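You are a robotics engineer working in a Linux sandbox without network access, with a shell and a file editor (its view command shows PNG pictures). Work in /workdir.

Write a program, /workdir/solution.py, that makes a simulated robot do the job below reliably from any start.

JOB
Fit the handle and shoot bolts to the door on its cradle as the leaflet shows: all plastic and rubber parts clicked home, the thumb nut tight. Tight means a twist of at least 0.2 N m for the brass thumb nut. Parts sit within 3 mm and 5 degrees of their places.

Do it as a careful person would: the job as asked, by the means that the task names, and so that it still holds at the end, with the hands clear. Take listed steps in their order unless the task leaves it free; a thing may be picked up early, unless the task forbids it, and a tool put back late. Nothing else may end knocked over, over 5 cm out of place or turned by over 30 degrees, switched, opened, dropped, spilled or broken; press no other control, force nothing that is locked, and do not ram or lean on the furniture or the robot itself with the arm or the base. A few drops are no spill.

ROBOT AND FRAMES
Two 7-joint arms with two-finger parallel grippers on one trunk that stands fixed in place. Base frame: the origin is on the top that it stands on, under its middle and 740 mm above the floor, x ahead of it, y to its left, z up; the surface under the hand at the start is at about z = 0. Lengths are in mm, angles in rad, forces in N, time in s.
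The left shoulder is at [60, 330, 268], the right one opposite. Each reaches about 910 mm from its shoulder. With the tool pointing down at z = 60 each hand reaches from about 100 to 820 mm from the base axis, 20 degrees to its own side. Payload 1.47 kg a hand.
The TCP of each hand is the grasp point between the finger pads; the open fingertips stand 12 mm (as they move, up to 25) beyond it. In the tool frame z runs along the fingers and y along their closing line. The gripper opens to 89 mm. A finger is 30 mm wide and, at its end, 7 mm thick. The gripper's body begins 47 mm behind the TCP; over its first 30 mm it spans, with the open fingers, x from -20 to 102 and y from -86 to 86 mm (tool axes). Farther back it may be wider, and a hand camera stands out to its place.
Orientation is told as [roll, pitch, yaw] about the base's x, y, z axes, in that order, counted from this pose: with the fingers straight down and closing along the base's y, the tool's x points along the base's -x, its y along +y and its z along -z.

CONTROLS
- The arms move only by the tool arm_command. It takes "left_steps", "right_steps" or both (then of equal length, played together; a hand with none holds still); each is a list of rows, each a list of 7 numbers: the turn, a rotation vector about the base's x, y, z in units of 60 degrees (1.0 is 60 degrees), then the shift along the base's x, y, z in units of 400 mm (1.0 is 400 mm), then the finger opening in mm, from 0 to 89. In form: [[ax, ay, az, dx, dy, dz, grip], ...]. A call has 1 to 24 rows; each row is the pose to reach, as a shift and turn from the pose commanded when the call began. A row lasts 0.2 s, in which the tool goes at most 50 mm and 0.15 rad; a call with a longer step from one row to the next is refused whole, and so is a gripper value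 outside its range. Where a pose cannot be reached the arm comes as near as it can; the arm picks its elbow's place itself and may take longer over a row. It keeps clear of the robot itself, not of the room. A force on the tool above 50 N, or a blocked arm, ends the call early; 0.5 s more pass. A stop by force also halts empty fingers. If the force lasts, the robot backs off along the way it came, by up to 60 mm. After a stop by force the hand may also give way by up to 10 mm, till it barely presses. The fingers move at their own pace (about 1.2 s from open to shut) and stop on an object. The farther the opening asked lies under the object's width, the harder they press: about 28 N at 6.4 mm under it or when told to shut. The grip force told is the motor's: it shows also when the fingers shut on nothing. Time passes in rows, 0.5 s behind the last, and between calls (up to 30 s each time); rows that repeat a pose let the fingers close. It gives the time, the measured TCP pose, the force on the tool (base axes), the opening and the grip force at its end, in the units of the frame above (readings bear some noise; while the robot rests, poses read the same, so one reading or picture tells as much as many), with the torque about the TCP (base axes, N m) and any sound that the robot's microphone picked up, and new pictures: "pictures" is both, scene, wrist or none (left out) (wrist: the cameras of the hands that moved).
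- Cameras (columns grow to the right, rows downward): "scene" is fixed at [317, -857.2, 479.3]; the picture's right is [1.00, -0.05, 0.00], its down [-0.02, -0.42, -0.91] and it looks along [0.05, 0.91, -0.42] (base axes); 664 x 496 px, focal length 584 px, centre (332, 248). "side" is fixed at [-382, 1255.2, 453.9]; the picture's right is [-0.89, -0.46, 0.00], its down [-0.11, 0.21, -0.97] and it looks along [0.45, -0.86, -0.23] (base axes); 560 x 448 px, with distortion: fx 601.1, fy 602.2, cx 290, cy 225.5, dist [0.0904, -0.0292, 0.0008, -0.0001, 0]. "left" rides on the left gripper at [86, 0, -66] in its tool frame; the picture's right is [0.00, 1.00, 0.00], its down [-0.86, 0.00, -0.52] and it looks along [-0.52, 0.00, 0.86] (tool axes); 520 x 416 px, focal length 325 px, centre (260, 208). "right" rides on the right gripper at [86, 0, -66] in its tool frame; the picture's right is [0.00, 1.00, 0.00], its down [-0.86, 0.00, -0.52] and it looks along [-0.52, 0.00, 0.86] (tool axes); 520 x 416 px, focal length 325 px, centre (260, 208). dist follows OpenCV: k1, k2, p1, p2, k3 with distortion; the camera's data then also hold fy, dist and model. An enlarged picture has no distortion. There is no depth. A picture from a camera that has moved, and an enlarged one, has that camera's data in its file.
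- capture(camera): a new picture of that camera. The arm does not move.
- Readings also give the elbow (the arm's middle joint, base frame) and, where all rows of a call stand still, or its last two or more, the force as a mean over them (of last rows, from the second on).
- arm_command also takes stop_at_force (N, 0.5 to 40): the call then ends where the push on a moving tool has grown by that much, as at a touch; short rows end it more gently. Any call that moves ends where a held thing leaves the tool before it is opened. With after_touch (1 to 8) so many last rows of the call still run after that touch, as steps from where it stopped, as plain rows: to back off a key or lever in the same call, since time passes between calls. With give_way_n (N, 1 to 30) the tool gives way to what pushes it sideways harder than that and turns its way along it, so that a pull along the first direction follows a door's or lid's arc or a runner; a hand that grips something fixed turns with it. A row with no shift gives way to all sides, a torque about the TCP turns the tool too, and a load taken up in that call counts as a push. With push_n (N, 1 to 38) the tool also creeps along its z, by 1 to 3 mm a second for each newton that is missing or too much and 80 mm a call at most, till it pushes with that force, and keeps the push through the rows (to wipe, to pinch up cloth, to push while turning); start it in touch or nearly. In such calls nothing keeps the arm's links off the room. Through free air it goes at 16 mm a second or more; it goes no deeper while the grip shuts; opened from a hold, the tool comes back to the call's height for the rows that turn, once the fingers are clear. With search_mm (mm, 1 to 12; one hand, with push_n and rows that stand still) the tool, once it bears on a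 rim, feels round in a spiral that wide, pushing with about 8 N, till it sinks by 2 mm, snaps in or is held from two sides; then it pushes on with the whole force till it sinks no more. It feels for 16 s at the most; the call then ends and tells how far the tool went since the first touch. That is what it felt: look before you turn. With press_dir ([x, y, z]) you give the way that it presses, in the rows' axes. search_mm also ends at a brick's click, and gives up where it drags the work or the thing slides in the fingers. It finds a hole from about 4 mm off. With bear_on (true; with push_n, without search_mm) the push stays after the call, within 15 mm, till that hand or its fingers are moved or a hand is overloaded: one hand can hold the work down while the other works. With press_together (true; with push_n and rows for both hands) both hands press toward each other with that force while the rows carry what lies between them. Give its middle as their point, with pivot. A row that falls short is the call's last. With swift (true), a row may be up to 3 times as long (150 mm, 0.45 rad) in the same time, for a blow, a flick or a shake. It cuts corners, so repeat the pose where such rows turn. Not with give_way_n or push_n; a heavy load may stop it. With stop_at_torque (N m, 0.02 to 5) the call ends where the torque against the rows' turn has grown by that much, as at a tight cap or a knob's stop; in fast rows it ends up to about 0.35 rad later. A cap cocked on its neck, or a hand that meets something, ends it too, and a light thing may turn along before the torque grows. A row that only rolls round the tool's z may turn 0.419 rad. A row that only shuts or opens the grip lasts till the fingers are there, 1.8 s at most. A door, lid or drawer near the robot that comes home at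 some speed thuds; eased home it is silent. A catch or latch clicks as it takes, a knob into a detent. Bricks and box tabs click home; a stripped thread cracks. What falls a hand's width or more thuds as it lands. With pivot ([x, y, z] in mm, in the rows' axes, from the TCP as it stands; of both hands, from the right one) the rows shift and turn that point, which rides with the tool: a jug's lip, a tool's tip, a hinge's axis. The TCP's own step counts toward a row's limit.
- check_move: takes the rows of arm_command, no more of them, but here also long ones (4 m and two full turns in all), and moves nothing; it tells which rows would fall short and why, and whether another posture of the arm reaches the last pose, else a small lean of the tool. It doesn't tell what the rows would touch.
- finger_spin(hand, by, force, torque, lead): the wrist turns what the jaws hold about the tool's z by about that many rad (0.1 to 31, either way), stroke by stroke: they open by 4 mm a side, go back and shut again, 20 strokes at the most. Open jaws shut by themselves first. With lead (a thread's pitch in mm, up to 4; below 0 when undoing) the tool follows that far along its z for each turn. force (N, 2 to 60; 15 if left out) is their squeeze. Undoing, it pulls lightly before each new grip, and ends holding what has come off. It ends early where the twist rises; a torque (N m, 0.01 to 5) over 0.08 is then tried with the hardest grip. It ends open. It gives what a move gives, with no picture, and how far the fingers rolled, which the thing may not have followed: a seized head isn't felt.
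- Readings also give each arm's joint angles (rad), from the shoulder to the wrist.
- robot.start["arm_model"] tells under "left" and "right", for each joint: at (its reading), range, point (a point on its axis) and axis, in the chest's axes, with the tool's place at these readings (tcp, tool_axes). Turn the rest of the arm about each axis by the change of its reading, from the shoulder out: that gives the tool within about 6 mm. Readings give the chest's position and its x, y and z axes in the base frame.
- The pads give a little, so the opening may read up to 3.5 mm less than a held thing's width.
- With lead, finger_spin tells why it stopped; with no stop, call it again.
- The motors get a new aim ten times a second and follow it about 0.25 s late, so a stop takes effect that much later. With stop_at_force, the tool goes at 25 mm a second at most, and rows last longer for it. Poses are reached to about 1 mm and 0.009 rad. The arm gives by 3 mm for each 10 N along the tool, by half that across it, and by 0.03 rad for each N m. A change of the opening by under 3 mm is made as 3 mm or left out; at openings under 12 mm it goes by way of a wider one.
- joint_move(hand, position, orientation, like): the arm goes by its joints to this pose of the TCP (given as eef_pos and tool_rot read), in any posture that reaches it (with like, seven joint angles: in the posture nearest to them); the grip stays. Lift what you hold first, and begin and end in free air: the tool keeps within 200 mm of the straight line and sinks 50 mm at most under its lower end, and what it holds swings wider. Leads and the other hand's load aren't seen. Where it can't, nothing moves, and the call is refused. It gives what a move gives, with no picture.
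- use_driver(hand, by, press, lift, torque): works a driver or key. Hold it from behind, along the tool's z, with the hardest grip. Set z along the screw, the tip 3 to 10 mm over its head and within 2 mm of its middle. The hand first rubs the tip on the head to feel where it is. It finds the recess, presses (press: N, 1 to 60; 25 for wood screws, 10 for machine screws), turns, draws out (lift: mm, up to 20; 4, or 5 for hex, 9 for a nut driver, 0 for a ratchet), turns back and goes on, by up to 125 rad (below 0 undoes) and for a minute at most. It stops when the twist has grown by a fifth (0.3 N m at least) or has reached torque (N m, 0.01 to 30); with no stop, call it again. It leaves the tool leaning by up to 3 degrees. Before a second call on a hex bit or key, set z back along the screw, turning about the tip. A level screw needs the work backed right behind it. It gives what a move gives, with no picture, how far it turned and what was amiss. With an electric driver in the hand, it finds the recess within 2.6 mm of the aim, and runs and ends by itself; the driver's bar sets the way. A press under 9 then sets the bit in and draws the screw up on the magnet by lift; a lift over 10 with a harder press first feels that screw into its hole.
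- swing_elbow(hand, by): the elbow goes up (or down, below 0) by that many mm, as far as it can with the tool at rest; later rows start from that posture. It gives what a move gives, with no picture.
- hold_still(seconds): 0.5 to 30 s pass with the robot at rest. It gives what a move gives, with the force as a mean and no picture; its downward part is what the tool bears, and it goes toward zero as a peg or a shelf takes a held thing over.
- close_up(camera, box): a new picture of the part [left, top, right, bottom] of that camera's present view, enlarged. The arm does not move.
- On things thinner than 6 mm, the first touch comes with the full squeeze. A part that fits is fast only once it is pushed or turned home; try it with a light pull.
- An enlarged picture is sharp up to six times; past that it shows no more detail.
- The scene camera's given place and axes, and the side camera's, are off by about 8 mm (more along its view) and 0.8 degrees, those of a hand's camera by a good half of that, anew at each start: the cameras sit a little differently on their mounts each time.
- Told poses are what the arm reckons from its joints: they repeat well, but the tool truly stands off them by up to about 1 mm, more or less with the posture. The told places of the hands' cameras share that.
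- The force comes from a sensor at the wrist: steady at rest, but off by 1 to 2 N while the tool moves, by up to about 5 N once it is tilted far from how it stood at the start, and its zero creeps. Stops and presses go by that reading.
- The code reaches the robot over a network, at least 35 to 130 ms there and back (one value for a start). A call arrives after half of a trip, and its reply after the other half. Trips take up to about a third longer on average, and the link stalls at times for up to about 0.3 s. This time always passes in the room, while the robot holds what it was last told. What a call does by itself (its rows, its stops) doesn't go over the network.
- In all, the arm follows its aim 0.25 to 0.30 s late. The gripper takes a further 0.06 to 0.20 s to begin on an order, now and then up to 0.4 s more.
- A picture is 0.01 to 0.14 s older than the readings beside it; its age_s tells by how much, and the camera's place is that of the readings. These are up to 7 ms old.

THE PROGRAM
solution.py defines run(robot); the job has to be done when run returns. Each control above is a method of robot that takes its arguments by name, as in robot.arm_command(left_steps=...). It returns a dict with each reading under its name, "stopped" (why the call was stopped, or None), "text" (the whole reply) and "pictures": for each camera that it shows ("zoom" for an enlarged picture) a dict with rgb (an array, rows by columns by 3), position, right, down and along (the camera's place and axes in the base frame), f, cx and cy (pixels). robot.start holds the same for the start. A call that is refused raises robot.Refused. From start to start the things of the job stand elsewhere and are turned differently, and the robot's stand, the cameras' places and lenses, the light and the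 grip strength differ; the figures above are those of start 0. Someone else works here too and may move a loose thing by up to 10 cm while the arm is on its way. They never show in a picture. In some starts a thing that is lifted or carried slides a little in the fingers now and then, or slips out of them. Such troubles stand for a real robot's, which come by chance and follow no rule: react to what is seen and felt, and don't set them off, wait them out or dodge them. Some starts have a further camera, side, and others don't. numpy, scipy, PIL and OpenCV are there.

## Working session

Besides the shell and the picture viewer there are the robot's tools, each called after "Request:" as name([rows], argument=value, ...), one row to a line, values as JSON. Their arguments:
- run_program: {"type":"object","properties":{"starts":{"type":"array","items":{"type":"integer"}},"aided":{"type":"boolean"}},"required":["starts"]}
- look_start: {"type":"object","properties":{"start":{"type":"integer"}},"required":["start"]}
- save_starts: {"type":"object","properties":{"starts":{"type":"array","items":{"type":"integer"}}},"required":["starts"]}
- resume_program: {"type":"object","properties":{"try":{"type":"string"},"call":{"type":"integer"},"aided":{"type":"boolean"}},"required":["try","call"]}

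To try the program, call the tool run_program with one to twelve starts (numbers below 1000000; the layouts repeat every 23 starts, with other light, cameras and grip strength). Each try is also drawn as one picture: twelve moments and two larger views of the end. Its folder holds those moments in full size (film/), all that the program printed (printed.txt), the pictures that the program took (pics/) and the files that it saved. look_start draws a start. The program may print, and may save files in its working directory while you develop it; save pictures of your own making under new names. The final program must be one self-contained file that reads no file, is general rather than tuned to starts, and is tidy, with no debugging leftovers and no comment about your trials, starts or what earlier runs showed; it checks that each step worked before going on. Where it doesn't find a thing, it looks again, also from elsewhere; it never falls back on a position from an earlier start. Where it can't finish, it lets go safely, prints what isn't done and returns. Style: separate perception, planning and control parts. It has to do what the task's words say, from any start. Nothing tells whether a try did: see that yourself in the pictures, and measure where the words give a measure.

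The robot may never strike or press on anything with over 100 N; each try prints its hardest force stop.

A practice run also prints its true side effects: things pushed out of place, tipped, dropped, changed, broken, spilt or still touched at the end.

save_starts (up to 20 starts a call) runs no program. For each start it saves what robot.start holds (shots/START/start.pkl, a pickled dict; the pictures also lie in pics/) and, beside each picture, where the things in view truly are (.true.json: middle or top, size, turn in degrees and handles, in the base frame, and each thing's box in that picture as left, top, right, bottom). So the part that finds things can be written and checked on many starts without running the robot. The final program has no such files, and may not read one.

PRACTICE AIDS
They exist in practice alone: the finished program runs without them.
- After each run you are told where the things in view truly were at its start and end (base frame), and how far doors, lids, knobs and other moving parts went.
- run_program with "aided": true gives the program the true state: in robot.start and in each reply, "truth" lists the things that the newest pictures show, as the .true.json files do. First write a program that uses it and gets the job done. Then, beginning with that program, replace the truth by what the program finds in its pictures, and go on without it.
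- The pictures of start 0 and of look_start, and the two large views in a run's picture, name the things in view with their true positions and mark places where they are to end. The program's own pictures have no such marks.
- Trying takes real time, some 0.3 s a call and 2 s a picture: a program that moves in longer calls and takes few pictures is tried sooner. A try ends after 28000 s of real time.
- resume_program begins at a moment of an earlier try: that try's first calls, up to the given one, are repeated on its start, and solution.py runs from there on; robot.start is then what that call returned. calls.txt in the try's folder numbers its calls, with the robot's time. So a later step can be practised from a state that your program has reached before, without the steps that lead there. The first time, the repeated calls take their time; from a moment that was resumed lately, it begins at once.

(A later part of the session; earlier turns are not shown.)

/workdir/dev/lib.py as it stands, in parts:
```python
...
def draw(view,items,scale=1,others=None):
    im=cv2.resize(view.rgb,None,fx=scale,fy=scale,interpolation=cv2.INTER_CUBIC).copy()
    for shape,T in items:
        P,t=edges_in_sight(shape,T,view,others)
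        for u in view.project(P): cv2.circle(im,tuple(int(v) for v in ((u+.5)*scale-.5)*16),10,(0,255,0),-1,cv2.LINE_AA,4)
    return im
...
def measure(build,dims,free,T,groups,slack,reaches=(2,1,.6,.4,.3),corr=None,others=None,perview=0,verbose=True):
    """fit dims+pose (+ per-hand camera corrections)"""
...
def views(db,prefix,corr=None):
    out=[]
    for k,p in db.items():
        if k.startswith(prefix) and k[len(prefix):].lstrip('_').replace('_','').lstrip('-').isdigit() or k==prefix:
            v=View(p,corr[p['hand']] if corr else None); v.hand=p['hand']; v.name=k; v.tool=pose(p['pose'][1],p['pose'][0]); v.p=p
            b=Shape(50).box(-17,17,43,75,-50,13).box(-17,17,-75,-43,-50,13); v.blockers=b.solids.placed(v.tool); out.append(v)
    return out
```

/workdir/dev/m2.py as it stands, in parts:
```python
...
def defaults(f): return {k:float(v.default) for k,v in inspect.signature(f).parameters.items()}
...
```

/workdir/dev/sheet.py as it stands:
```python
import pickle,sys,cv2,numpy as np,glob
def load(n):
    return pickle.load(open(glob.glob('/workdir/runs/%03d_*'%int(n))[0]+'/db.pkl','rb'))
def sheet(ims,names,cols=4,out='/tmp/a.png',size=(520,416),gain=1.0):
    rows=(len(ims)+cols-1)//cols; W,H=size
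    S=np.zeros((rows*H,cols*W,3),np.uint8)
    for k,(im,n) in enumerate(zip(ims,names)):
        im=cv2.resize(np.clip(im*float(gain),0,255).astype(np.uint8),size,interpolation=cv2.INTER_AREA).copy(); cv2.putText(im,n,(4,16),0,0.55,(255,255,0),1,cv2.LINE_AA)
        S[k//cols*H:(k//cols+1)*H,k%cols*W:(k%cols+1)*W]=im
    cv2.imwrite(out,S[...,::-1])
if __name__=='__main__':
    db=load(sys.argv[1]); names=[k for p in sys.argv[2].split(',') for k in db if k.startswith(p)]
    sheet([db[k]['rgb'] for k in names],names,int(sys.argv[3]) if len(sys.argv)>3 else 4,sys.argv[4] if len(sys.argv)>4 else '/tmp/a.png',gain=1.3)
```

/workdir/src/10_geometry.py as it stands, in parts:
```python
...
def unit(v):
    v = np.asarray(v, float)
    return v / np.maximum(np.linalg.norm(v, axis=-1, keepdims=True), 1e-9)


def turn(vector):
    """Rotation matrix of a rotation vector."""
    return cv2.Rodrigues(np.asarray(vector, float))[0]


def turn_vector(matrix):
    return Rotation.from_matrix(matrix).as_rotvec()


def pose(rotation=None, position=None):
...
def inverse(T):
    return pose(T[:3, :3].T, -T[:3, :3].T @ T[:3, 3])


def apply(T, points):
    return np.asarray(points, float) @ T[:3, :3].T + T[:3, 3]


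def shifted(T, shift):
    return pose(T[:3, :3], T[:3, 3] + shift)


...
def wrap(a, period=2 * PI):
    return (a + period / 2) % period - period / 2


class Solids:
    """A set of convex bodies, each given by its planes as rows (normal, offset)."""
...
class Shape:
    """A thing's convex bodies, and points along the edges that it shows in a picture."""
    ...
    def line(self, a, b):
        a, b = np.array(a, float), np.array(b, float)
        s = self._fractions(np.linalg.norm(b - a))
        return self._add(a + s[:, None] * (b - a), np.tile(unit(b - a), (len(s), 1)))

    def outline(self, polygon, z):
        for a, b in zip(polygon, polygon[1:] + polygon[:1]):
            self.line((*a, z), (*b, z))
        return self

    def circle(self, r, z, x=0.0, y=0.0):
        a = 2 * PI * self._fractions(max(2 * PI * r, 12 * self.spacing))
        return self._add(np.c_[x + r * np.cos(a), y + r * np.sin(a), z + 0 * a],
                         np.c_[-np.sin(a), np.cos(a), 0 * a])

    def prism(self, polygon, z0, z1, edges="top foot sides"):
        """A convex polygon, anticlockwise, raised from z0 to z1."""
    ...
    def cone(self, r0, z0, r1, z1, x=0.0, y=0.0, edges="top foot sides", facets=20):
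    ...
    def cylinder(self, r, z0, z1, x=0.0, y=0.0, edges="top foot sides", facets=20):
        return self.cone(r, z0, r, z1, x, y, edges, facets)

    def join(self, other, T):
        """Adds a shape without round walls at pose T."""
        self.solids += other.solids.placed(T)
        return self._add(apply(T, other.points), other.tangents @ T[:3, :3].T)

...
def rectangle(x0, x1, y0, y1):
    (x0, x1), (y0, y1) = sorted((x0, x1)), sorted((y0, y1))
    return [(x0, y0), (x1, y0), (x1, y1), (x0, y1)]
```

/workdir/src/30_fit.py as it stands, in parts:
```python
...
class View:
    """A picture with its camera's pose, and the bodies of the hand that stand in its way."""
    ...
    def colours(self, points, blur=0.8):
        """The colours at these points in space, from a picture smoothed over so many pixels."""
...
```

View /tmp/a.png

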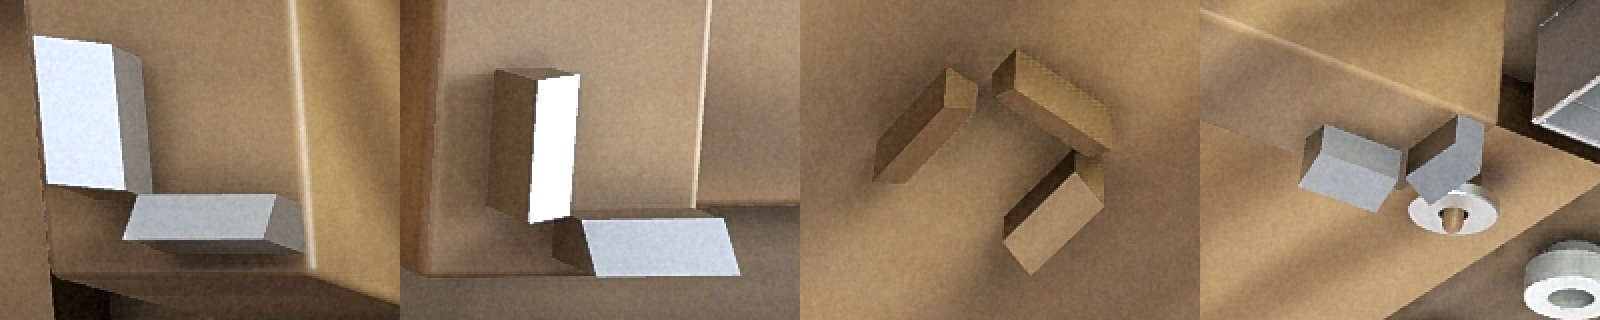

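```bash
cd /workdir/dev; cat > m4.py <<'EOF'
from lib import *
from m2 import defaults
corr=pickle.load(open('corr0.pkl','rb'))
def tab(thick,low,high,half):
    # wedge: inner face at x=0, rises along z, extends +-half in y
    s=Shape(2.0).prism([(0,0),(thick,0),(thick,high),(0,low)],-half,half)
    return s
UP=pose(np.c_[X,Z,-Y])
def cradle(W=75,L=200,fz=12,yi=160,yo=195,top=51,bx=57,by=75,br=6.5,bz=13.3,l0=53,l1=66,ly=28,gx=65.6,gy=180.6,gyc=170,gxc=55,gh=10,gt=6.7,glo=5,ghi=12,nx=-15,nw=8.6,ne0=11.6,ne1=-80.6,ns0=0,ns1=-62,nh=9,nt=6,nlo=4,nhi=10):
    s=Shape(3.0).box(-W,W,-L,L,0,fz,'top')
    for k in(-1,1):
        s.box(-W,W,k*yi,k*yo,fz,top,'top sides foot')
        for j in(-1,1):
            s.circle(br,bz,j*bx,k*by)
            s.join(tab(gt,glo,ghi,gh),at(j*gx,k*gyc,top,0 if j>0 else PI)@UP)
            s.join(tab(gt,glo,ghi,gh),at(j*gxc,k*gy,top,k*PI/2)@UP)
        for y in(ns0,ns1): s.join(tab(nt,nlo,nhi,nh),at(nx+k*nw,y,fz,0 if k>0 else PI)@UP)
    s.join(tab(nt,nlo,nhi,nh),at(nx,ne0,fz,PI/2)@UP).join(tab(nt,nlo,nhi,nh),at(nx,ne1,fz,-PI/2)@UP)
    s.outline(rectangle(l0,l1,-ly,ly),fz+.1)
    return s
def board(a=120,b=80,h=14,x0=-103,x1=-77,x2=-43,x3=-17,x4=-30,x5=30,y=54,r=2.7,r2=3.7,r3=9):
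    s=Shape(3.).box(-a,a,-b,b,0,h,'top')
    for k in(-1,0,1): s.circle(r,h,x0,k*y).circle(r,h,x1,k*y)
    s.circle(r,h,x2,y).circle(r,h,x3,y).circle(r2,h,x4,0).circle(r2,h,x4,-y).circle(r3,h,x5,y)
    return s
def guide(w=7,l=19,lz=4.8,top=13.4,li=7,sp=13,pr=2.4,pl=6,ch=1,ft=0):
    s=Shape(1.).box(-l,l,-w,w,lz,top,'top sides').line((-li,-w,lz),(li,-w,lz)).line((-li,w,lz),(li,w,lz))
    for k in(-1,1):
        s.box(k*li,k*l,-w,w,0,lz,'foot sides').cylinder(pr,-pl+ch,0,k*sp,0,'sides').cone(pr-ch,-pl,pr,-pl+ch,k*sp,0,'foot sides')
    return s
def buffer(r=8,h=17,c=2,cr=2.3,sr=3.4,sl=7,sc=1,scr=1):
    return Shape(1.).cylinder(r,0,h-c).cone(r,h-c,r-cr,h,edges='top sides').cylinder(sr,-sl+sc,0,edges='sides').cone(sr-scr,-sl,sr,-sl+sc,edges='foot sides')
def clip(r=7,h=12,g=10): return Shape(1.).cylinder(r,0,h).circle(r,g)
def bush(r=13,h=8,br=6.4,sr=8.8,sl=5): return Shape(1.).cylinder(r,0,h).circle(br,h).cylinder(sr,-sl,0,edges='foot sides')
def nut(r=12.3,h=13,br=3.3,rt=12.1): return Shape(1.).cylinder(r,0,h,edges='foot sides').circle(br,h).circle(rt,h)
def washer(r=11,h=3,br=3.5,rt=10.7): return Shape(1.).cylinder(r,0,h,edges='foot sides').circle(br,h).circle(rt,h)
def crank(a=27,b=7,c=10,d=13,t=4,hw=9,hh=16,sq=4.3,px=20,pr=3,ph=15.5,pc=1):
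    s=Shape(1.5).prism([(-a,-b),(-c,-d),(c,-d),(a,-b),(a,b),(c,d),(-c,d),(-a,b)],0,t).box(-hw,hw,-hw,hw,t,hh).outline(rectangle(-sq,sq,-sq,sq),hh)
    for k in(-1,1): s.cylinder(pr,t,ph-pc,k*px,0,'sides').cone(pr,ph-pc,pr-pc,ph,k*px,0,'top sides')
    return s
def bolt(e=7,l=196,w=6,t=4,tl=8,tw=3.5,r=3.5):
    return Shape(2.).prism([(-e,-w),(l-tl,-w),(l,-tw),(l,tw),(l-tl,w),(-e,w)],0,t).circle(r,t)
def handle(b=10,l=80,w=8,t=10,nr=7.5,rz=36,rt=39,rr=17,sr=6,sz=52,q=4,qz=68,tr=3,tz=85,tc=1):
    return Shape(1.5).box(-b,l,-w,w,0,t).cylinder(nr,t,rz,edges='sides').cylinder(rr,rz,rt).cylinder(sr,rt,sz,edges='sides foot').box(-q,q,-q,q,sz,qz,'top sides').cylinder(tr,qz,tz,edges='sides').circle(tr-tc,tz+tc)
if __name__=='__main__':
    db=load(7); db6=load(6); ims=[]
    def go(f,V,T,fixed=(),slack=[.003,.003,.1,3,3,.5],r=(2,1.4,1,.6,.4,.3),show=1):
        print('==',f.__name__); d=defaults(f)
        T,d,off=measure(f,d,[],T,V,slack,reaches=(4,3,2,1),perview=.4,verbose=False)
        T,d,off=measure(f,d,[k for k in d if k not in fixed],T,V,slack,reaches=r,perview=.4)
        ims.append(draw(V[show],[(f(**d),shifted(T,off[show]))])); return T,d
    V=views(db6,'cradle_top',corr)+views(db6,'cradle_obl',corr)+views(db6,'door_top',corr)+views(db6,'board_top',corr)+views(db6,'door_obl',corr)+views(db,'cal',corr)[:8]
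    go(cradle,V,at(274.5,124.8,0),slack=[.001,.001,.02,3,3,.1],r=(2,1.4,1,.7,.5),show=0)
    cv2.imwrite('/tmp/b.png',ims.pop()[330:900,...,::-1])
    go(board,views(db6,'board_top',corr)+views(db,'washer',corr),at(303,-175,0),fixed=('a','h'),show=0)
    def lie(x,y,z,yaw): return at(x,y,z,yaw)@pose(turn(PI/2*X))
    T=lie(224,-319,7,np.radians(114)); T=T@at(0,0,-3.7); go(guide,views(db,'guide',corr),T,('ft',),show=2)
    T=lie(116,16,8,np.radians(50))@at(0,0,-5); go(buffer,views(db,'buf',corr),T,show=2)
    go(clip,views(db,'clip',corr),at(294,-357,0)); go(bush,views(db,'bush',corr),at(458,-162,5),slack=[.003,.003,.1,3,3,2]); go(nut,views(db,'nut',corr),at(457,-234,0)); go(washer,views(db,'washer',corr),at(394,-122,21))
    go(crank,views(db,'crank',corr),at(226,416,0,np.radians(-13)))
    go(bolt,views(db,'boltA',corr)+views(db,'boltB',corr)+views(db,'rack',corr),at(299.5,435,17))
    a=np.radians(21); go(handle,views(db,'handle',corr)+views(db,'rack',corr)+views(db,'boltA',corr),at(325-31.5*np.cos(a),511-31.5*np.sin(a),0,a),r=(3,2,1.4,1,.6,.4),show=2)
    sheet(ims[1:],['']*9,3,gain=1.2)
EOF
time python3 m4.py | grep -v '^off'
```

```text
== cradle
pose [274.81 124.27   0.2 ] [0.01 0.01 0.12] score 0.65 medres 0.112
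{'W': 74.71, 'L': 199.66, 'fz': 12.7, 'yi': 160.15, 'yo': 194.67, 'top': 52.93, 'bx': 57.1, 'by': 74.89, 'br': 6.59, 'bz': 13.77, 'l0': 52.56, 'l1': 65.83, 'ly': 28.09, 'gx': 65.55, 'gy': 180.64, 'gyc': 169.69, 'gxc': 56.05, 'gh': 9.13, 'gt': 6.74, 'glo': 5.0, 'ghi': 10.05, 'nx': -14.68, 'nw': 9.31, 'ne0': 12.27, 'ne1': -80.24, 'ns0': -0.04, 'ns1': -61.95, 'nh': 9.02, 'nt': 5.73, 'nlo': 5.73, 'nhi': 9.81}
== board
pose [ 303.22 -175.13    0.68] [ 0.12 -0.07 -0.06] score 0.95 medres 0.020
{'b': 80.04, 'x0': -102.98, 'x1': -76.99, 'x2': -43.0, 'x3': -16.99, 'x4': -29.98, 'x5': 29.97, 'y': 54.0, 'r': 2.78, 'r2': 3.69, 'r3': 9.21}
== guide
pose [ 221.48 -319.25    7.94] [56.35 86.44 86.48] score 0.30 medres 0.026
{'w': 6.86, 'l': 18.9, 'lz': 2.55, 'top': 11.04, 'li': 6.73, 'sp': 12.25, 'pr': 0.0, 'pl': 4.96, 'ch': -0.06}
== buffer
pose [112.29  20.03   9.26] [83.85 38.82 38.78] score 0.84 medres 0.019
{'r': 7.93, 'h': 16.96, 'c': 1.97, 'cr': 2.01, 'sr': 3.49, 'sl': 6.97, 'sc': 1.31, 'scr': 0.94}
== clip
pose [ 293.38 -357.13    0.73] [ 0.03 -0.01 -0.  ] score 0.91 medres 0.023
{'r': 6.97, 'h': 9.71, 'g': 9.71}
== bush
pose [ 457.84 -162.77    6.8 ] [ 0.07  0.03 -0.02] score 0.96 medres 0.026
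{'r': 12.97, 'h': 7.37, 'br': 6.26, 'sr': 9.31, 'sl': 3.82}
== nut
pose [ 456.36 -234.45    1.19] [ 0.03 -0.03  0.02] score 0.76 medres 0.062
{'r': 12.22, 'h': 12.57, 'br': 3.23, 'rt': 12.4}
== washer
pose [ 393.33 -121.9    22.59] [0.07 0.01 0.04] score 0.86 medres 0.029
{'r': 10.92, 'h': 2.41, 'br': 3.38, 'rt': 10.97}
== crank
pose [225.47 415.75  -0.25] [ -0.09   0.07 -12.53] score 0.79 medres 0.046
{'a': 27.16, 'b': 7.11, 'c': 10.05, 'd': 13.15, 't': 3.92, 'hw': 8.95, 'hh': 15.83, 'sq': 4.25, 'px': 20.04, 'pr': 2.98, 'ph': 16.49, 'pc': 1.04}
== bolt
pose [299.47 434.74  16.97] [-0.16 -0.02 -0.  ] score 0.70 medres 0.117
{'e': 6.95, 'l': 195.95, 'w': 5.99, 't': 3.34, 'tl': 7.73, 'tw': 2.96, 'r': 3.35}
== handle
pose [295.82 499.8    1.22] [ 0.13 -0.15 21.16] score 0.62 medres 0.101
{'b': 11.82, 'l': 79.63, 'w': 8.92, 't': 7.63, 'nr': 7.82, 'rz': 38.3, 'rt': 38.29, 'rr': 17.24, 'sr': 5.87, 'sz': 52.0, 'q': 4.09, 'qz': 66.68, 'tr': 3.08, 'tz': 83.65, 'tc': 0.99}
real	0m12.117s
user	0m19.296s
sys	0m0.549s
```

View /tmp/a.png

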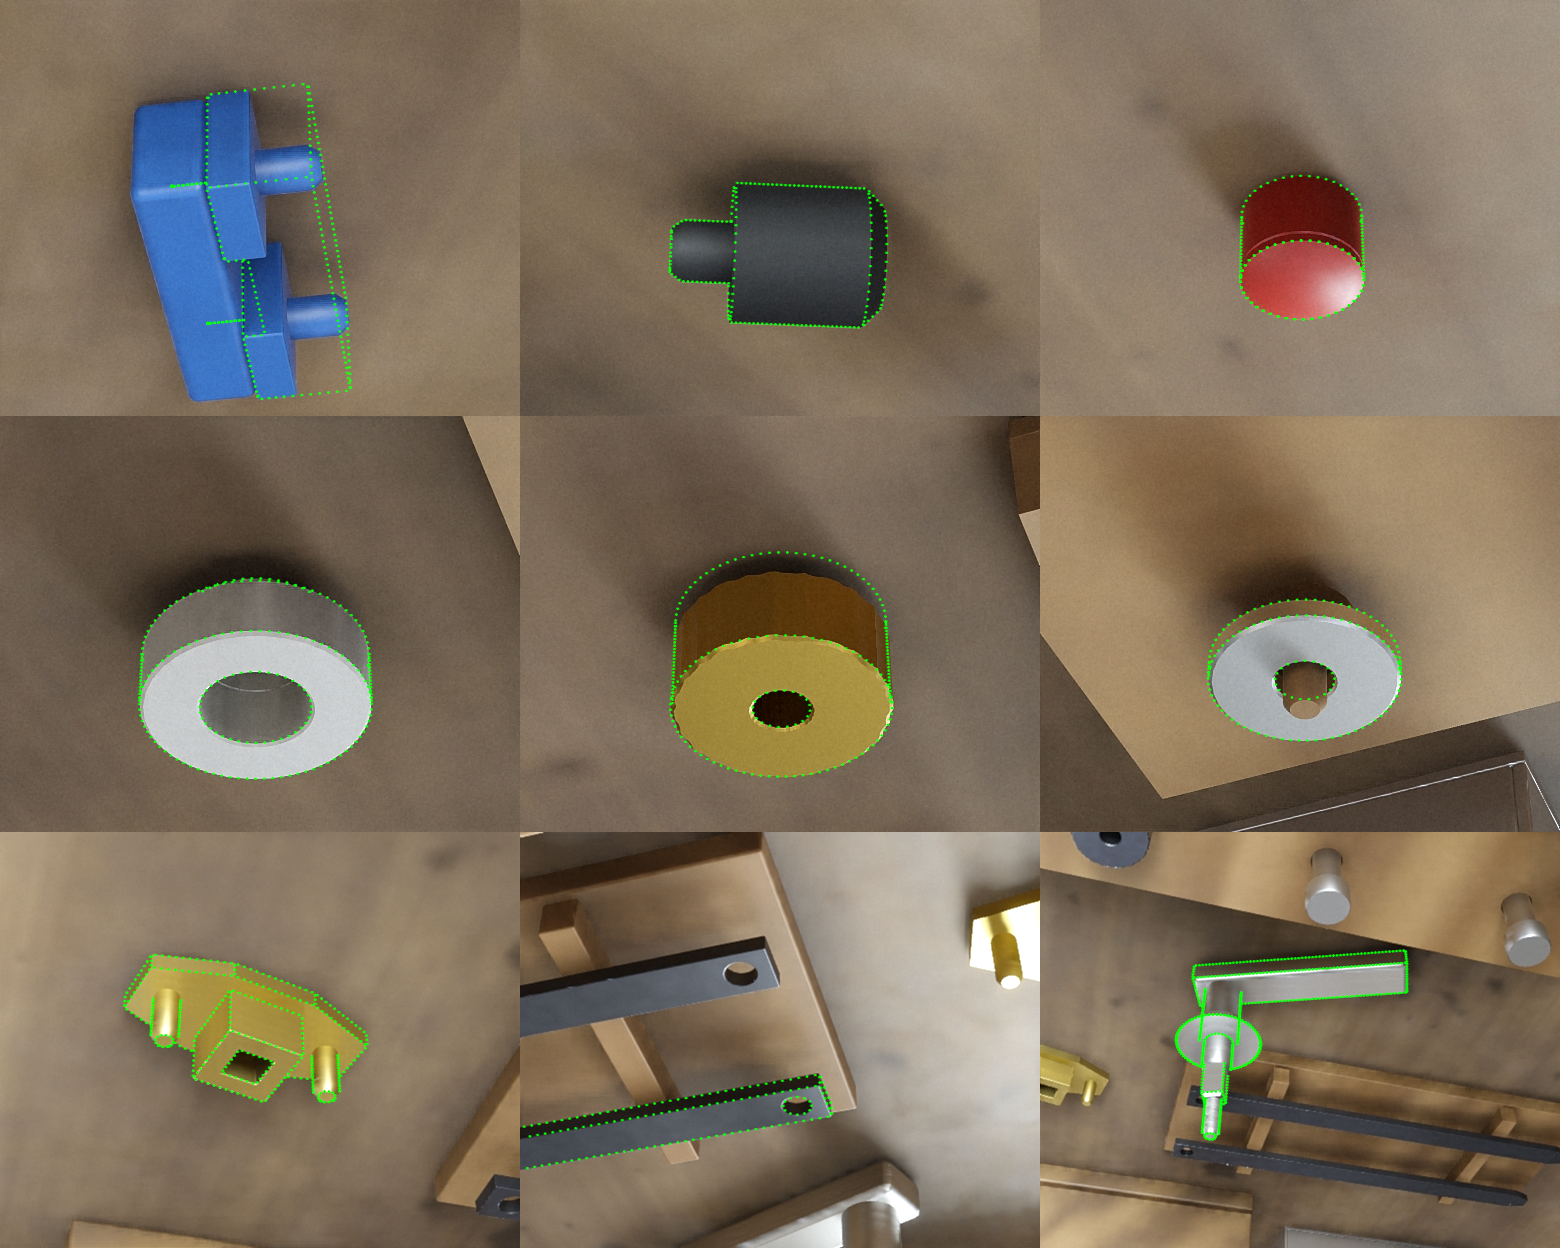

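```bash
cd /workdir/dev
cat > m5.py <<'EOF'
from lib import *
from m2 import defaults
from m4 import guide,corr
db=load(7); ims=[]
def go(f,V,T,fixed=(),slack=[.003,.003,.1,3,3,.5],r=(2,1.4,1,.6,.4,.3),show=1,pre=(4,3,2,1)):
    print('==',f.__name__); d=defaults(f)
    T,d,off=measure(f,d,[],T,V,slack,reaches=pre,perview=.4,verbose=False)
    T,d,off=measure(f,d,[k for k in d if k not in fixed],T,V,slack,reaches=r,perview=.4)
    ims.append(draw(V[show],[(f(**d),shifted(T,off[show]))])); return T,d
def lie(x,y,z,yaw): return at(x,y,z,yaw)@pose(turn(PI/2*X))
T=lie(224,-319,7,np.radians(114-180))@at(0,0,-3.7); go(guide,views(db,'guide',corr),T,('ft',),show=2)
def nut(r=12.3,h=12.6,br=3.3,k=3.2): return Shape(1.).cylinder(r,k,h).circle(br,h)
go(nut,views(db,'nut',corr),at(457,-234,0),fixed=('h',),slack=[.003,.003,.1,3,3,2])
db=load(8)
# metric silhouettes: back-project on the tool's symmetry plane
def ortho(name,plane,off,rng,res=6):
    p=db[name]; v=View(p,corr['left']); (pos,R),gap=p['other']; T=pose(R,pos)
    a=np.arange(rng[0],rng[1],1/res); z=np.arange(rng[2],rng[3],1/res); A,Zz=np.meshgrid(a,z)
    P=np.stack([A,0*A+off,Zz],-1) if plane=='y' else np.stack([0*A+off,A,Zz],-1)
    im=np.clip(v.colours(apply(T,P),.8)*1.5,0,255).astype(np.uint8).copy()
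    for q in range(int(np.ceil(rng[0]/10))*10,int(rng[1]),10): cv2.line(im,(int((q-rng[0])*res),0),(int((q-rng[0])*res),im.shape[0]),(255,0,0) if q==0 else (0,255,255),1)
    for q in range(int(np.ceil(rng[2]/10))*10,int(rng[3]),10): cv2.line(im,(0,int((q-rng[2])*res)),(im.shape[1],int((q-rng[2])*res)),(255,0,0) if q==0 else (0,255,255),1)
    return im
a=ortho('g0_14','y',0,(-50,110,-130,30),4); b=ortho('g90_89','x',0,(-90,90,-130,30),4); c=ortho('g90_14','x',0,(-70,70,-130,30),4)
cv2.imwrite('/tmp/b.png',np.hstack([a,b,c])[...,::-1])
def finger(gap,tip=20,w=16,t0=2,t1=7,rc=4,ln=39,rib=13,rz=9.5):
    s=Shape(1.)
    for k in(-1,1):
        g=gap/2
        s.box(-w,w,k*(g+t0),k*(g+t1),tip-ln,tip,'')
        for y in(g+t0,g+t1):
            s.line((-w+rc,k*y,tip),(w-rc,k*y,tip))
            for j in(-1,1): s.line((j*w,k*y,tip-ln),(j*w,k*y,tip-rc))
        s.line((-w+rc,k*(g+t0),tip),(-w+rc,k*(g+t1),tip)).line((w-rc,k*(g+t0),tip),(w-rc,k*(g+t1),tip))
    return s
for g,tip in ((89,12),(60,20),(38,23),(25,24.3),(14,24.8),(0,25)):
    V=views(db,'own%d'%g,corr)[:1]; gap=V[0].p['gap']; V[0].blockers=Solids(); T=V[0].tool
    for n in ('t90_%d'%g,'t0_%d'%g,'t-90_%d'%g):
        if n in db:
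            v=View(db[n],corr['left']); v.hand='l'; (pos,R),_=db[n]['other']; v.pose=T@inverse(pose(R,pos))@v.pose; V.append(v)
    f=lambda **k: finger(gap,**k); d=dict(tip=tip,w=16,t0=2,t1=7)
    print(gap,end=' '); T2,d,off=measure(f,d,list(d),T,V,[1e-4]*3+[.01]*3,reaches=(2,1.5,1,.6,.4),perview=.4,verbose=False); print({k:round(v,2) for k,v in d.items()},off.round(2).tolist())
    if g in(89,14): ims.append(draw(V[0],[(f(**d),shifted(T2,off[0]))])[(500 if g>20 else 480):(832 if g>20 else 812),(0 if g>20 else 312):(415 if g>20 else 727)]*1.6)
sheet(ims,['']*9,4,gain=1.2)
EOF
time python3 m5.py | grep -v '^off'
```

```text
== guide
pose [ 225.64 -317.34    7.98] [ 79.27 -51.51 -51.32] score 0.75 medres 0.036
{'w': 6.6, 'l': 18.71, 'lz': 4.37, 'top': 12.73, 'li': 6.86, 'sp': 12.92, 'pr': 2.5, 'pl': 7.01, 'ch': 1.03}
== nut
pose [ 456.31 -234.43    1.3 ] [0.06 0.03 0.  ] score 0.87 medres 0.049
{'r': 12.41, 'br': 3.24, 'k': 3.29}
88.8 {'tip': np.float64(11.05), 'w': np.float64(15.91), 't0': np.float64(0.32), 't1': np.float64(7.09)} [[-0.51, -0.42, -0.0], [0.37, -0.13, 0.0], [0.02, 0.26, 0.0], [-0.51, -0.04, -0.0]]
60.0 {'tip': np.float64(20.69), 'w': np.float64(17.93), 't0': np.float64(0.42), 't1': np.float64(6.82)} [[-0.46, -0.7, 0.0], [0.3, -0.18, 0.0]]
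38.0 {'tip': np.float64(22.54), 'w': np.float64(14.46), 't0': np.float64(-0.03), 't1': np.float64(7.26)} [[-0.48, 0.18, -0.0], [0.31, 0.05, 0.0]]
24.8 {'tip': np.float64(23.25), 'w': np.float64(14.33), 't0': np.float64(0.1), 't1': np.float64(7.3)} [[-0.46, 0.08, -0.0], [0.29, 0.02, 0.0]]
14.0 {'tip': np.float64(25.71), 'w': np.float64(15.85), 't0': np.float64(0.06), 't1': np.float64(6.96)} [[-0.4, 0.51, 0.24], [0.3, 0.08, 0.0], [-0.09, 0.36, -0.25], [-0.53, 0.05, -0.0]]
0.0 {'tip': np.float64(22.25), 'w': np.float64(13.79), 't0': np.float64(1.12), 't1': np.float64(6.17)} [[-0.35, -0.05, 0.01], [0.38, -0.02, 0.0]]
real	0m2.183s
user	0m2.130s
sys	0m0.245s
```

View /tmp/a.png

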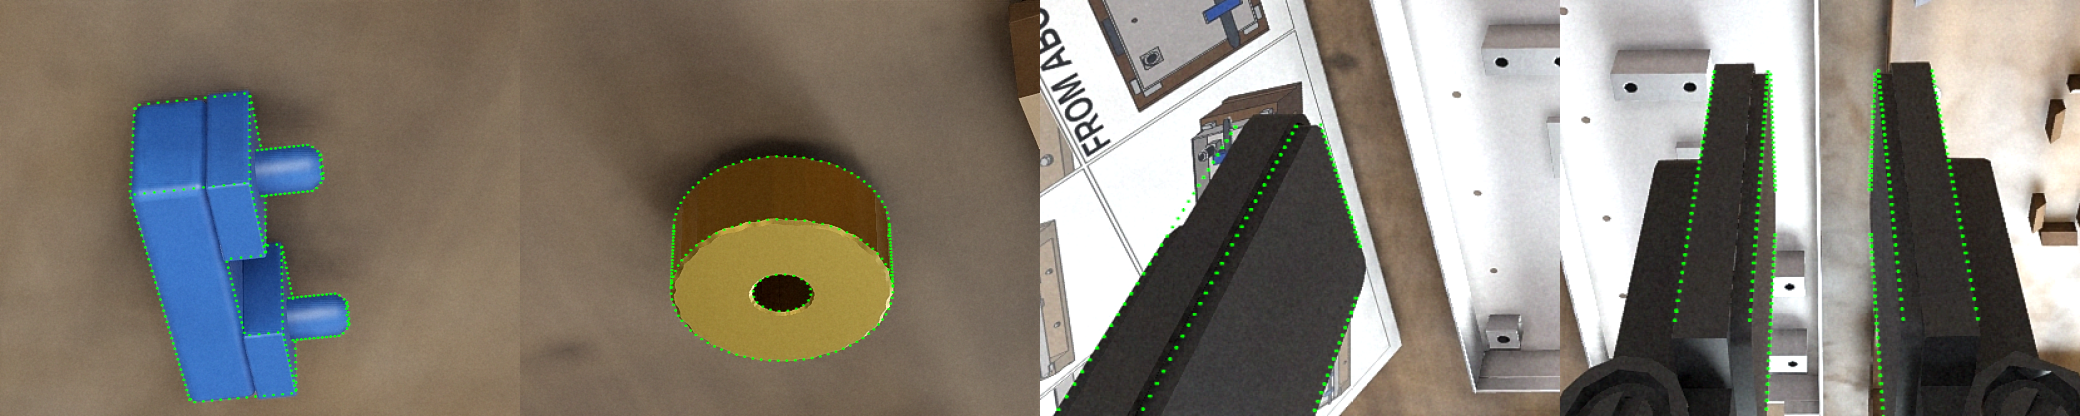

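View /tmp/b.png

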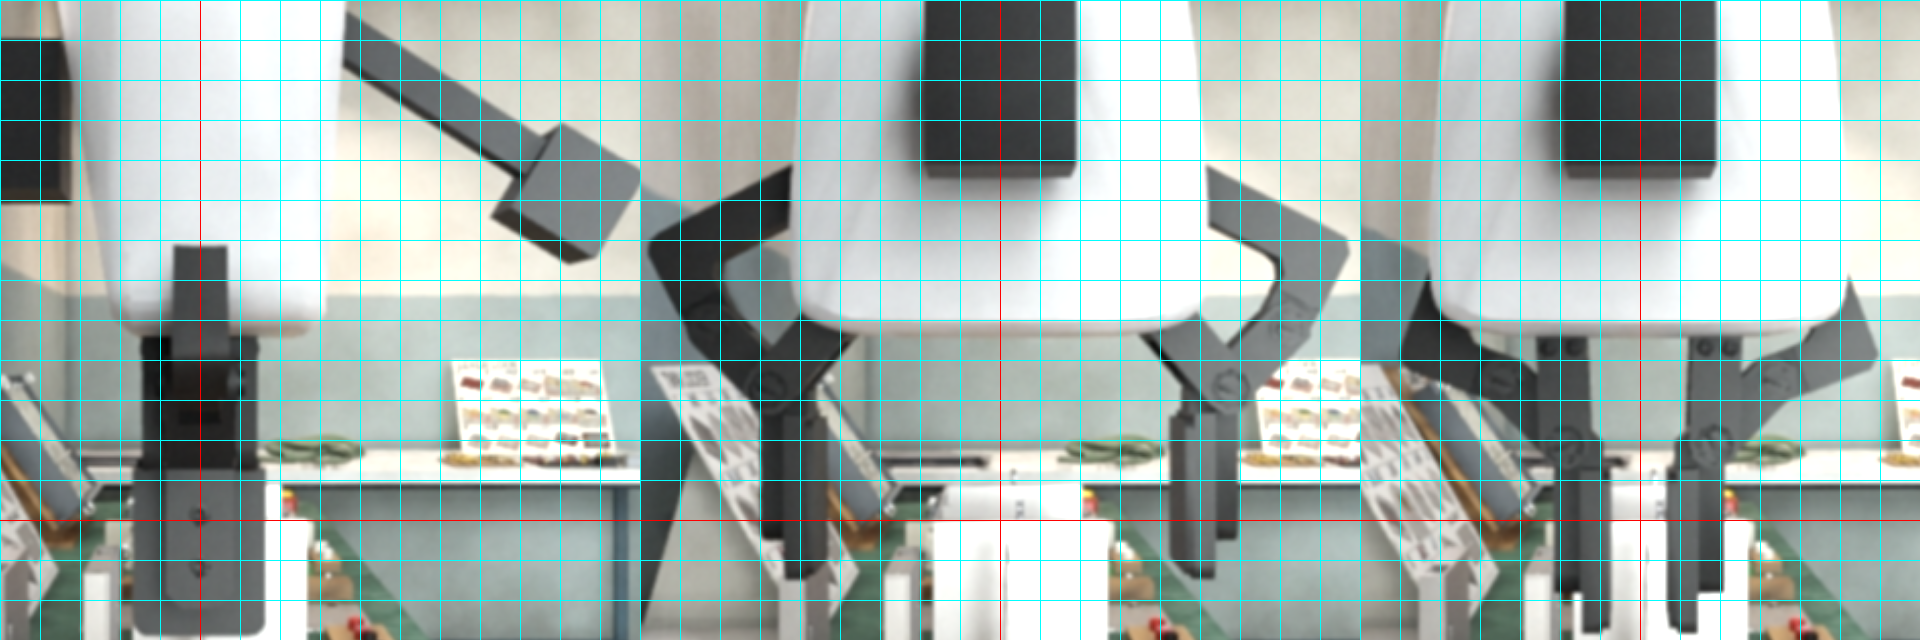

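```bash
cd /workdir
cat > src/20_shapes.py <<'EOF'
# ======================================================================================
# Shapes of the things
# ======================================================================================
# The cradle, the door and the kit board have x across the bench and z = 0 at their feet.
# A part has z = 0 at the face on which it is seated, with z up as it is fitted.

SPINDLE_X = -15.0
CRADLE_FLOOR, CRADLE_TOP, BOARD_TOP = 12.0, 52.0, 14.0
BOSS_TOP = 18.2
GUIDE_BOSSES = [(SPINDLE_X - 20 * side, side * y) for side in (-1, 1) for y in (70, 140)]
BUFFER_BOSSES = [(46, -150), (46, 150)]
GUIDE_STANDS = [(-30, 54), (-90, 54), (-90, 0), (-90, -54)]
BUFFER_STANDS = [(-30, 0), (-30, -54)]
WASHER_PEG = (90, 54)


def cradle_shape():
    def tab(thickness, low, high):
        wedge = Shape(3.0).prism([(0, 0), (thickness, 0), (thickness, high), (0, low)], -9, 9)
        return Shape().join(wedge, pose(np.c_[X, Z, -Y]))

    corner, nest = tab(6.7, 5, 10), tab(5.7, 5.7, 10)
    s = Shape(5.0).box(-74.8, 74.8, -199.7, 199.7, 0, CRADLE_FLOOR, "top")
    for k in (-1, 1):
        s.box(-74.8, 74.8, 160 * k, 194.8 * k, CRADLE_FLOOR, CRADLE_TOP)
        for j in (-1, 1):
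            s.cylinder(6.6, CRADLE_FLOOR, 13.2, 57 * j, 75 * k, "top", 8)
            s.cylinder(5.5, 13.2, 17.5, 57 * j, 75 * k, "", 6)
            s.join(corner, at(65.6 * j, 169.7 * k, CRADLE_TOP, (j - 1) * PI / 2))
            s.join(corner, at(56 * j, 180.6 * k, CRADLE_TOP, k * PI / 2))
        for y in (0, -62):
            s.join(nest, at(SPINDLE_X + 9.4 * k, y, CRADLE_FLOOR, (k - 1) * PI / 2))
    s.join(nest, at(SPINDLE_X, 12.3, CRADLE_FLOOR, PI / 2))
    s.join(nest, at(SPINDLE_X, -80.3, CRADLE_FLOOR, -PI / 2))
    s.spacing = 2.0
    return s.outline(rectangle(52.6, 65.8, -28, 28), CRADLE_FLOOR + 0.1)


def door_shape():
    s = Shape(6.0).box(-65, 65, -180, 180, 0, 2, "foot")
    for k in (-1, 1):
        notch = SPINDLE_X - 20 * k
        s.box(65 * k, 63.3 * k, -180, 180, 0, 26, "").line((65 * k, -180, 26), (65 * k, 180, 26))
        for x0, x1, top in ((-65, notch - 7, 26), (notch - 7, notch + 7, BOSS_TOP), (notch + 7, 65, 26)):
            s.box(x0, x1, 180 * k, 178.3 * k, 0, top, "").line((x0, 180 * k, top), (x1, 180 * k, top))
        for j in (-1, 1):
            s.line((notch + 7 * j, 179.3 * k, BOSS_TOP), (notch + 7 * j, 179.3 * k, 26))
            s.line((65 * j, 180 * k, 0), (65 * j, 180 * k, 26))
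        s.box(65, 73, 78 * k, 122 * k, 0, 10, "")
    s.spacing = 3.0
    for x, y in GUIDE_BOSSES:
        s.box(x - 21, x + 21, y - 8, y + 8, 2, BOSS_TOP, "top sides")
        s.circle(2.55, BOSS_TOP, x - 13, y).circle(2.55, BOSS_TOP, x + 13, y)
    for x, y in BUFFER_BOSSES:
        s.box(x - 9, x + 9, y - 9, y + 9, 2, 12, "top sides").circle(3.5, 12, x, y)
    for y in (-100, -35, 35, 100):
        s.circle(2, 2.2, 47, y)
    s.box(SPINDLE_X - 20, SPINDLE_X + 20, -20, 20, 2, 6, "top")
    s.spacing = 1.5
    return s.circle(9, 6, SPINDLE_X, 0)


def board_shape():
    s = Shape(6.0).box(-120, 120, -80, 80, 0, BOARD_TOP, "top")
    s.spacing = 1.2
    for x, y in GUIDE_STANDS:
        s.circle(2.8, BOARD_TOP, x - 13, y).circle(2.8, BOARD_TOP, x + 13, y)
    for x, y in BUFFER_STANDS:
        s.circle(3.7, BOARD_TOP, x, y)
    s.circle(9.2, BOARD_TOP, 30, 54)
    return s.cylinder(6, BOARD_TOP, 21, *WASHER_PEG, "", 8).cylinder(2.6, 21, 31, *WASHER_PEG, "", 8)


def handle_shape():
    s = Shape(2.0).box(-11.9, 79.8, -8.9, 8.9, 0, 9.5).cylinder(8, 9.5, 37, edges="sides")
    s.spacing = 1.3
    s.cylinder(17.1, 37, 39.7, edges="top").cylinder(6, 39.7, 52, edges="foot sides")
    s.box(-4, 4, -4, 4, 52, 68, "top sides").cylinder(3, 68, 85, edges="sides")
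    return s.cone(3, 85, 2, 86, edges="top")


def bush_shape():
    s = Shape(1.0).cylinder(13, 0.3, 7.7).circle(6.25, 7.7)
    return s.cylinder(9, -5, 0.3, edges="foot sides").circle(6.25, -5)


def crank_shape():
    plate = [(-27, -7), (-10, -13), (10, -13), (27, -7), (27, 7), (10, 13), (-10, 13), (-27, 7)]
    s = Shape(1.2).prism(plate, 0, 4).box(-9, 9, -9, 9, 4, 16)
    s.outline(rectangle(-4.25, 4.25, -4.25, 4.25), 16).outline(rectangle(-4.25, 4.25, -4.25, 4.25), 0)
    for x in (-20, 20):
        s.cylinder(3, 4, 15.5, x, 0, "sides", 12).cone(3, 15.5, 2, 16.5, x, 0, "top sides", 12)
    return s


def bolt_shape():
    s = Shape(3.0).prism([(-7, -6), (188, -6), (196, -3), (196, 3), (188, 6), (-7, 6)], 0, 3.8)
    s.spacing = 0.6
    return s.circle(3.35, 3.8).circle(3.35, 0)


def clip_shape():
    return Shape(0.7).cylinder(7, 0, 9.8).cone(7, 9.8, 4.5, 11.6, edges="").circle(3, 0)


def guide_shape():
    s = Shape(1.0).box(-18.8, 18.8, -6.8, 6.8, 4.5, 12.8, "top sides")
    s.line((-7, -6.8, 4.5), (7, -6.8, 4.5)).line((-7, 6.8, 4.5), (7, 6.8, 4.5))
    for k in (-1, 1):
        s.box(6.9 * k, 19 * k, -7, 7, 0, 4.5, "foot sides")
        s.cylinder(2.5, -6, 0, 13 * k, 0, "sides", 12).cone(1.5, -7, 2.5, -6, 13 * k, 0, "foot sides", 12)
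    return s


def washer_shape():
    return Shape(0.8).cylinder(11, 0.3, 2.7).circle(3.4, 2.7).circle(3.4, 0.3)


def nut_shape():
    return Shape(1.0).cylinder(12.4, 3.3, 12.6).circle(3.25, 12.6).cylinder(7, 0, 3.3, edges="").circle(3.25, 0)


def buffer_shape():
    s = Shape(0.8).cylinder(7.95, 0, 15).cone(7.95, 15, 5.95, 17, edges="top sides")
    return s.cylinder(3.5, -5.7, 0, edges="sides").cone(2.55, -7, 3.5, -5.7, edges="foot sides")


def fingertip(gap):
    """How far the fingertips stand beyond the TCP at this opening."""
    return np.sqrt(55.0 ** 2 - (gap / 2 - 9) ** 2) - 29.3


def finger_boxes(gap):
    """Fingers and their links as boxes in the tool frame, each with a spacing for probe points."""
    tip, boxes = fingertip(gap), []
    for k in (-1, 1):
        for half_width, y0, y1, z0, z1, spacing in ((13, 0, 7, -3, 0, 3.3), (15, 0, 7, -3, -1.1, 4),
                                                    (16, 0, 7, -14, -3, 4), (16, 0, 7, -39, -14, 8),
                                                    (8, 7, 13.5, -40, -9, 7), (15, 2, 19, -66, -39, 12),
                                                    (7, 19, 35, -70, -47, 14), (7, 35, 51, -84, -60, 14)):
            sides = sorted((k * (gap / 2 + y0), k * (gap / 2 + y1)))
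            boxes.append((-half_width, half_width, *sides, tip + z0, tip + z1, spacing))
    return boxes


HAND_BOXES = [(-21, 31, -50, 50, -80, -47, 11), (-37, 37, -50, 50, -160, -80, 18),
              (-52, -37, -17, 17, -122, -80, 17), (73, 95, -13, 13, -92, -65, 13),
              (95, 110, -13, 13, -98, -76, 13), (37, 73, -5, 5, -122, -92, 18),
              (-45, 45, -50, 50, -290, -160, 30)]


def box_probes(boxes):
    grids = []
    for *limits, spacing in boxes:
        axes = [np.linspace(low, high, int(np.ceil((high - low) / spacing)) + 1)
                for low, high in zip(limits[::2], limits[1::2])]
        grids.append(np.stack(np.meshgrid(*axes), axis=-1).reshape(-1, 3))
    return np.vstack(grids)


def finger_solids(gap):
    s = Shape()
    for *limits, _ in finger_boxes(gap):
        s.box(*limits, edges="")
    return s.solids


EOF
cat > src/40_kinematics.py <<'EOF'
# ======================================================================================
# Planning
# ======================================================================================

class Kinematics:
    """One arm's joints. Postures keep the elbow up: the third joint stays at zero."""

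    SOLVED = [0, 1, 3, 4, 5, 6]

    def __init__(self, model, chest):
        self.zero = np.array(model["at"])
        self.limits = np.array(model["range"])
        self.points = apply(chest, model["point"])
        self.axes = unit(np.array(model["axis"]) @ chest[:3, :3].T)
        self.tool = chest @ pose(Rotation.from_matrix(np.array(model["tool_axes"]).T).as_matrix(), model["tcp"])
        self.shoulder = self.points[0]

    def chain(self, joints):
        """Tool poses, and the points and axes of the joints, for rows of joint angles."""
        joints = np.atleast_2d(joints)
        R, p = np.tile(np.eye(3), (len(joints), 1, 1)), np.zeros((len(joints), 3))
        points, axes = [], []
        for point, axis, a in zip(self.points, self.axes, (joints - self.zero).T):
            points.append(R @ point + p)
            axes.append(R @ axis)
            K = np.cross(np.eye(3), axis)
            R = R @ (np.eye(3) + np.sin(a)[:, None, None] * K + (1 - np.cos(a))[:, None, None] * (K @ K))
            p = points[-1] - R @ point
        tools = np.tile(np.eye(4), (len(joints), 1, 1))
        tools[:, :3, :3], tools[:, :3, 3] = R @ self.tool[:3, :3], R @ self.tool[:3, 3] + p
        return tools, np.stack(points, axis=1), np.stack(axes, axis=1)

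    def solve(self, targets):
        """Joint angles for tool poses, and how far each posture keeps from the arm's limits.

        That room is in rad; it is below zero where the pose is out of reach.
        """
        targets = np.reshape(targets, (-1, 4, 4))
        joints = np.tile([0.0, 0.0, 0.0, 2.0, 0.0, 1.2, 0.0], (len(targets), 1))
        wrist = targets[:, :3, 3] - 247 * targets[:, :3, 2] - self.shoulder
        joints[:, 0] = np.arctan2(wrist[:, 1], wrist[:, 0]) * np.sign(self.axes[0, 2])
        tools, _, axes = self.chain(joints)
        twist = Rotation.from_matrix(targets[:, :3, :3] @ tools[:, :3, :3].transpose(0, 2, 1)).as_quat()
        joints[:, 6] = 2 * np.arctan2((twist[:, :3] * axes[:, 6]).sum(axis=1), twist[:, 3])
        for _ in range(16):
            tools, points, axes = self.chain(joints)
            error = np.c_[turn_vector(targets[:, :3, :3] @ tools[:, :3, :3].transpose(0, 2, 1)),
                          (targets[:, :3, 3] - tools[:, :3, 3]) / 300]
            if np.abs(error).max() < 1e-3:
                break
            J = np.concatenate([axes, np.cross(axes, tools[:, None, :3, 3] - points) / 300], axis=2)[:, self.SOLVED]
            step = np.linalg.solve(J @ J.transpose(0, 2, 1) + 1e-3 * np.eye(6), J @ error[..., None])[..., 0]
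            joints[:, self.SOLVED] += step / np.maximum(np.abs(step).max(axis=1, keepdims=True) / 0.5, 1)
        joints[:, [0, 4, 6]] = wrap(joints[:, [0, 4, 6]])
        room = np.minimum(joints - self.limits[:, 0], self.limits[:, 1] - joints).min(axis=1)
        room = np.minimum.reduce([room, joints[:, 5] - 0.15, 2.93 - joints[:, 3], joints[:, 3] - 0.6])
        return joints, np.where(np.abs(error).max(axis=1) < 3e-3, room, -1.0)


EOF
cat > dev/t1.py <<'EOF'
from lib import *
import time,re
d=pickle.load(open('/workdir/shots/0/start.pkl','rb'))
chest=pose(np.array(d['chest axes']).T,d['chest position'])
K={h:Kinematics(d['arm_model'][h],chest) for h in('left','right')}
L=[l for l in open('/workdir/runs/007_start0/printed.txt') if l.startswith('jm [')]
for l in L[:3]+L[-2:]:
    a=re.findall(r'\[([^\]]*)\]',l); p=np.array(a[0].split(),float); q=np.array(a[2].split(','),float)
    print(p,[K[h].chain(q)[0][0,:3,3] for h in K])
for h in K:
    s=1 if h=='left' else -1
    T=[pose(turn(y*Z)@TOOL_DOWN,(60+r,330*s,z)) for y,r,z in[(0,180,20),(0,190,20),(1,300,100),(3,500,100),(0,680,100),(0,700,100),(0,720,100)]]
    t=time.time(); q,room=K[h].solve(T); print(np.c_[q,room],time.time()-t)
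for q4 in(0,.3,.45,.6): print(q4,np.linalg.norm(K['right'].chain([0,0,0,q4,0,1,0])[1][0,5]-K['right'].shoulder))
EOF
cd dev; python3 t1.py
```

```text
[478. 110. 210.] [array([ 477.46, -109.83,  209.84]), array([477.51, 109.67, 209.7 ])]
[459.  82. 210.] [array([458.78, -81.47, 209.81]), array([458.83,  81.22, 209.78])]
[363. 110. 226.] [array([ 363.09, -110.35,  226.53]), array([363.14, 110.15, 226.51])]
[365. 516. 163.] [array([365.15, 515.87, 163.34]), array([ 365.14, -516.11,  163.36])]
[454. 433. 166.] [array([455.18, 432.91, 166.3 ]), array([ 455.18, -433.13,  166.3 ])]
[[-0.   -0.56  0.    3.27 -0.    0.44  3.14 -0.34]
 [-0.   -0.49  0.    3.23 -0.    0.41  3.14 -0.3 ]
 [-0.   -0.36  0.    2.81 -0.    0.69 -2.14  0.12]
 [-0.    0.27  0.    2.1   0.    0.78 -0.14  0.63]
 [-0.    0.88  0.    1.11  0.    1.16  3.14 -0.09]
 [-0.    1.    0.    0.9   0.    1.25  3.14 -0.09]
 [-0.    1.23  0.    0.47  0.    1.44  3.14 -0.13]] 0.0036516189575195312
[[ 0.   -0.56  0.    3.27 -0.    0.44 -3.14 -0.34]
 [ 0.   -0.49  0.    3.23 -0.    0.41 -3.14 -0.3 ]
 [ 0.   -0.36  0.    2.81 -0.    0.69  2.14  0.12]
 [ 0.    0.27  0.    2.1   0.    0.78  0.14  0.63]
 [ 0.    0.88  0.    1.11  0.    1.16 -3.14 -0.09]
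 [ 0.    1.    0.    0.9   0.    1.25 -3.14 -0.09]
 [ 0.    1.23  0.    0.47  0.    1.44 -3.14 -0.13]] 0.003232240676879883
0 635.9517301060677
0.3 647.983573039373
0.45 648.5839678658568
0.6 645.5624963209727
```

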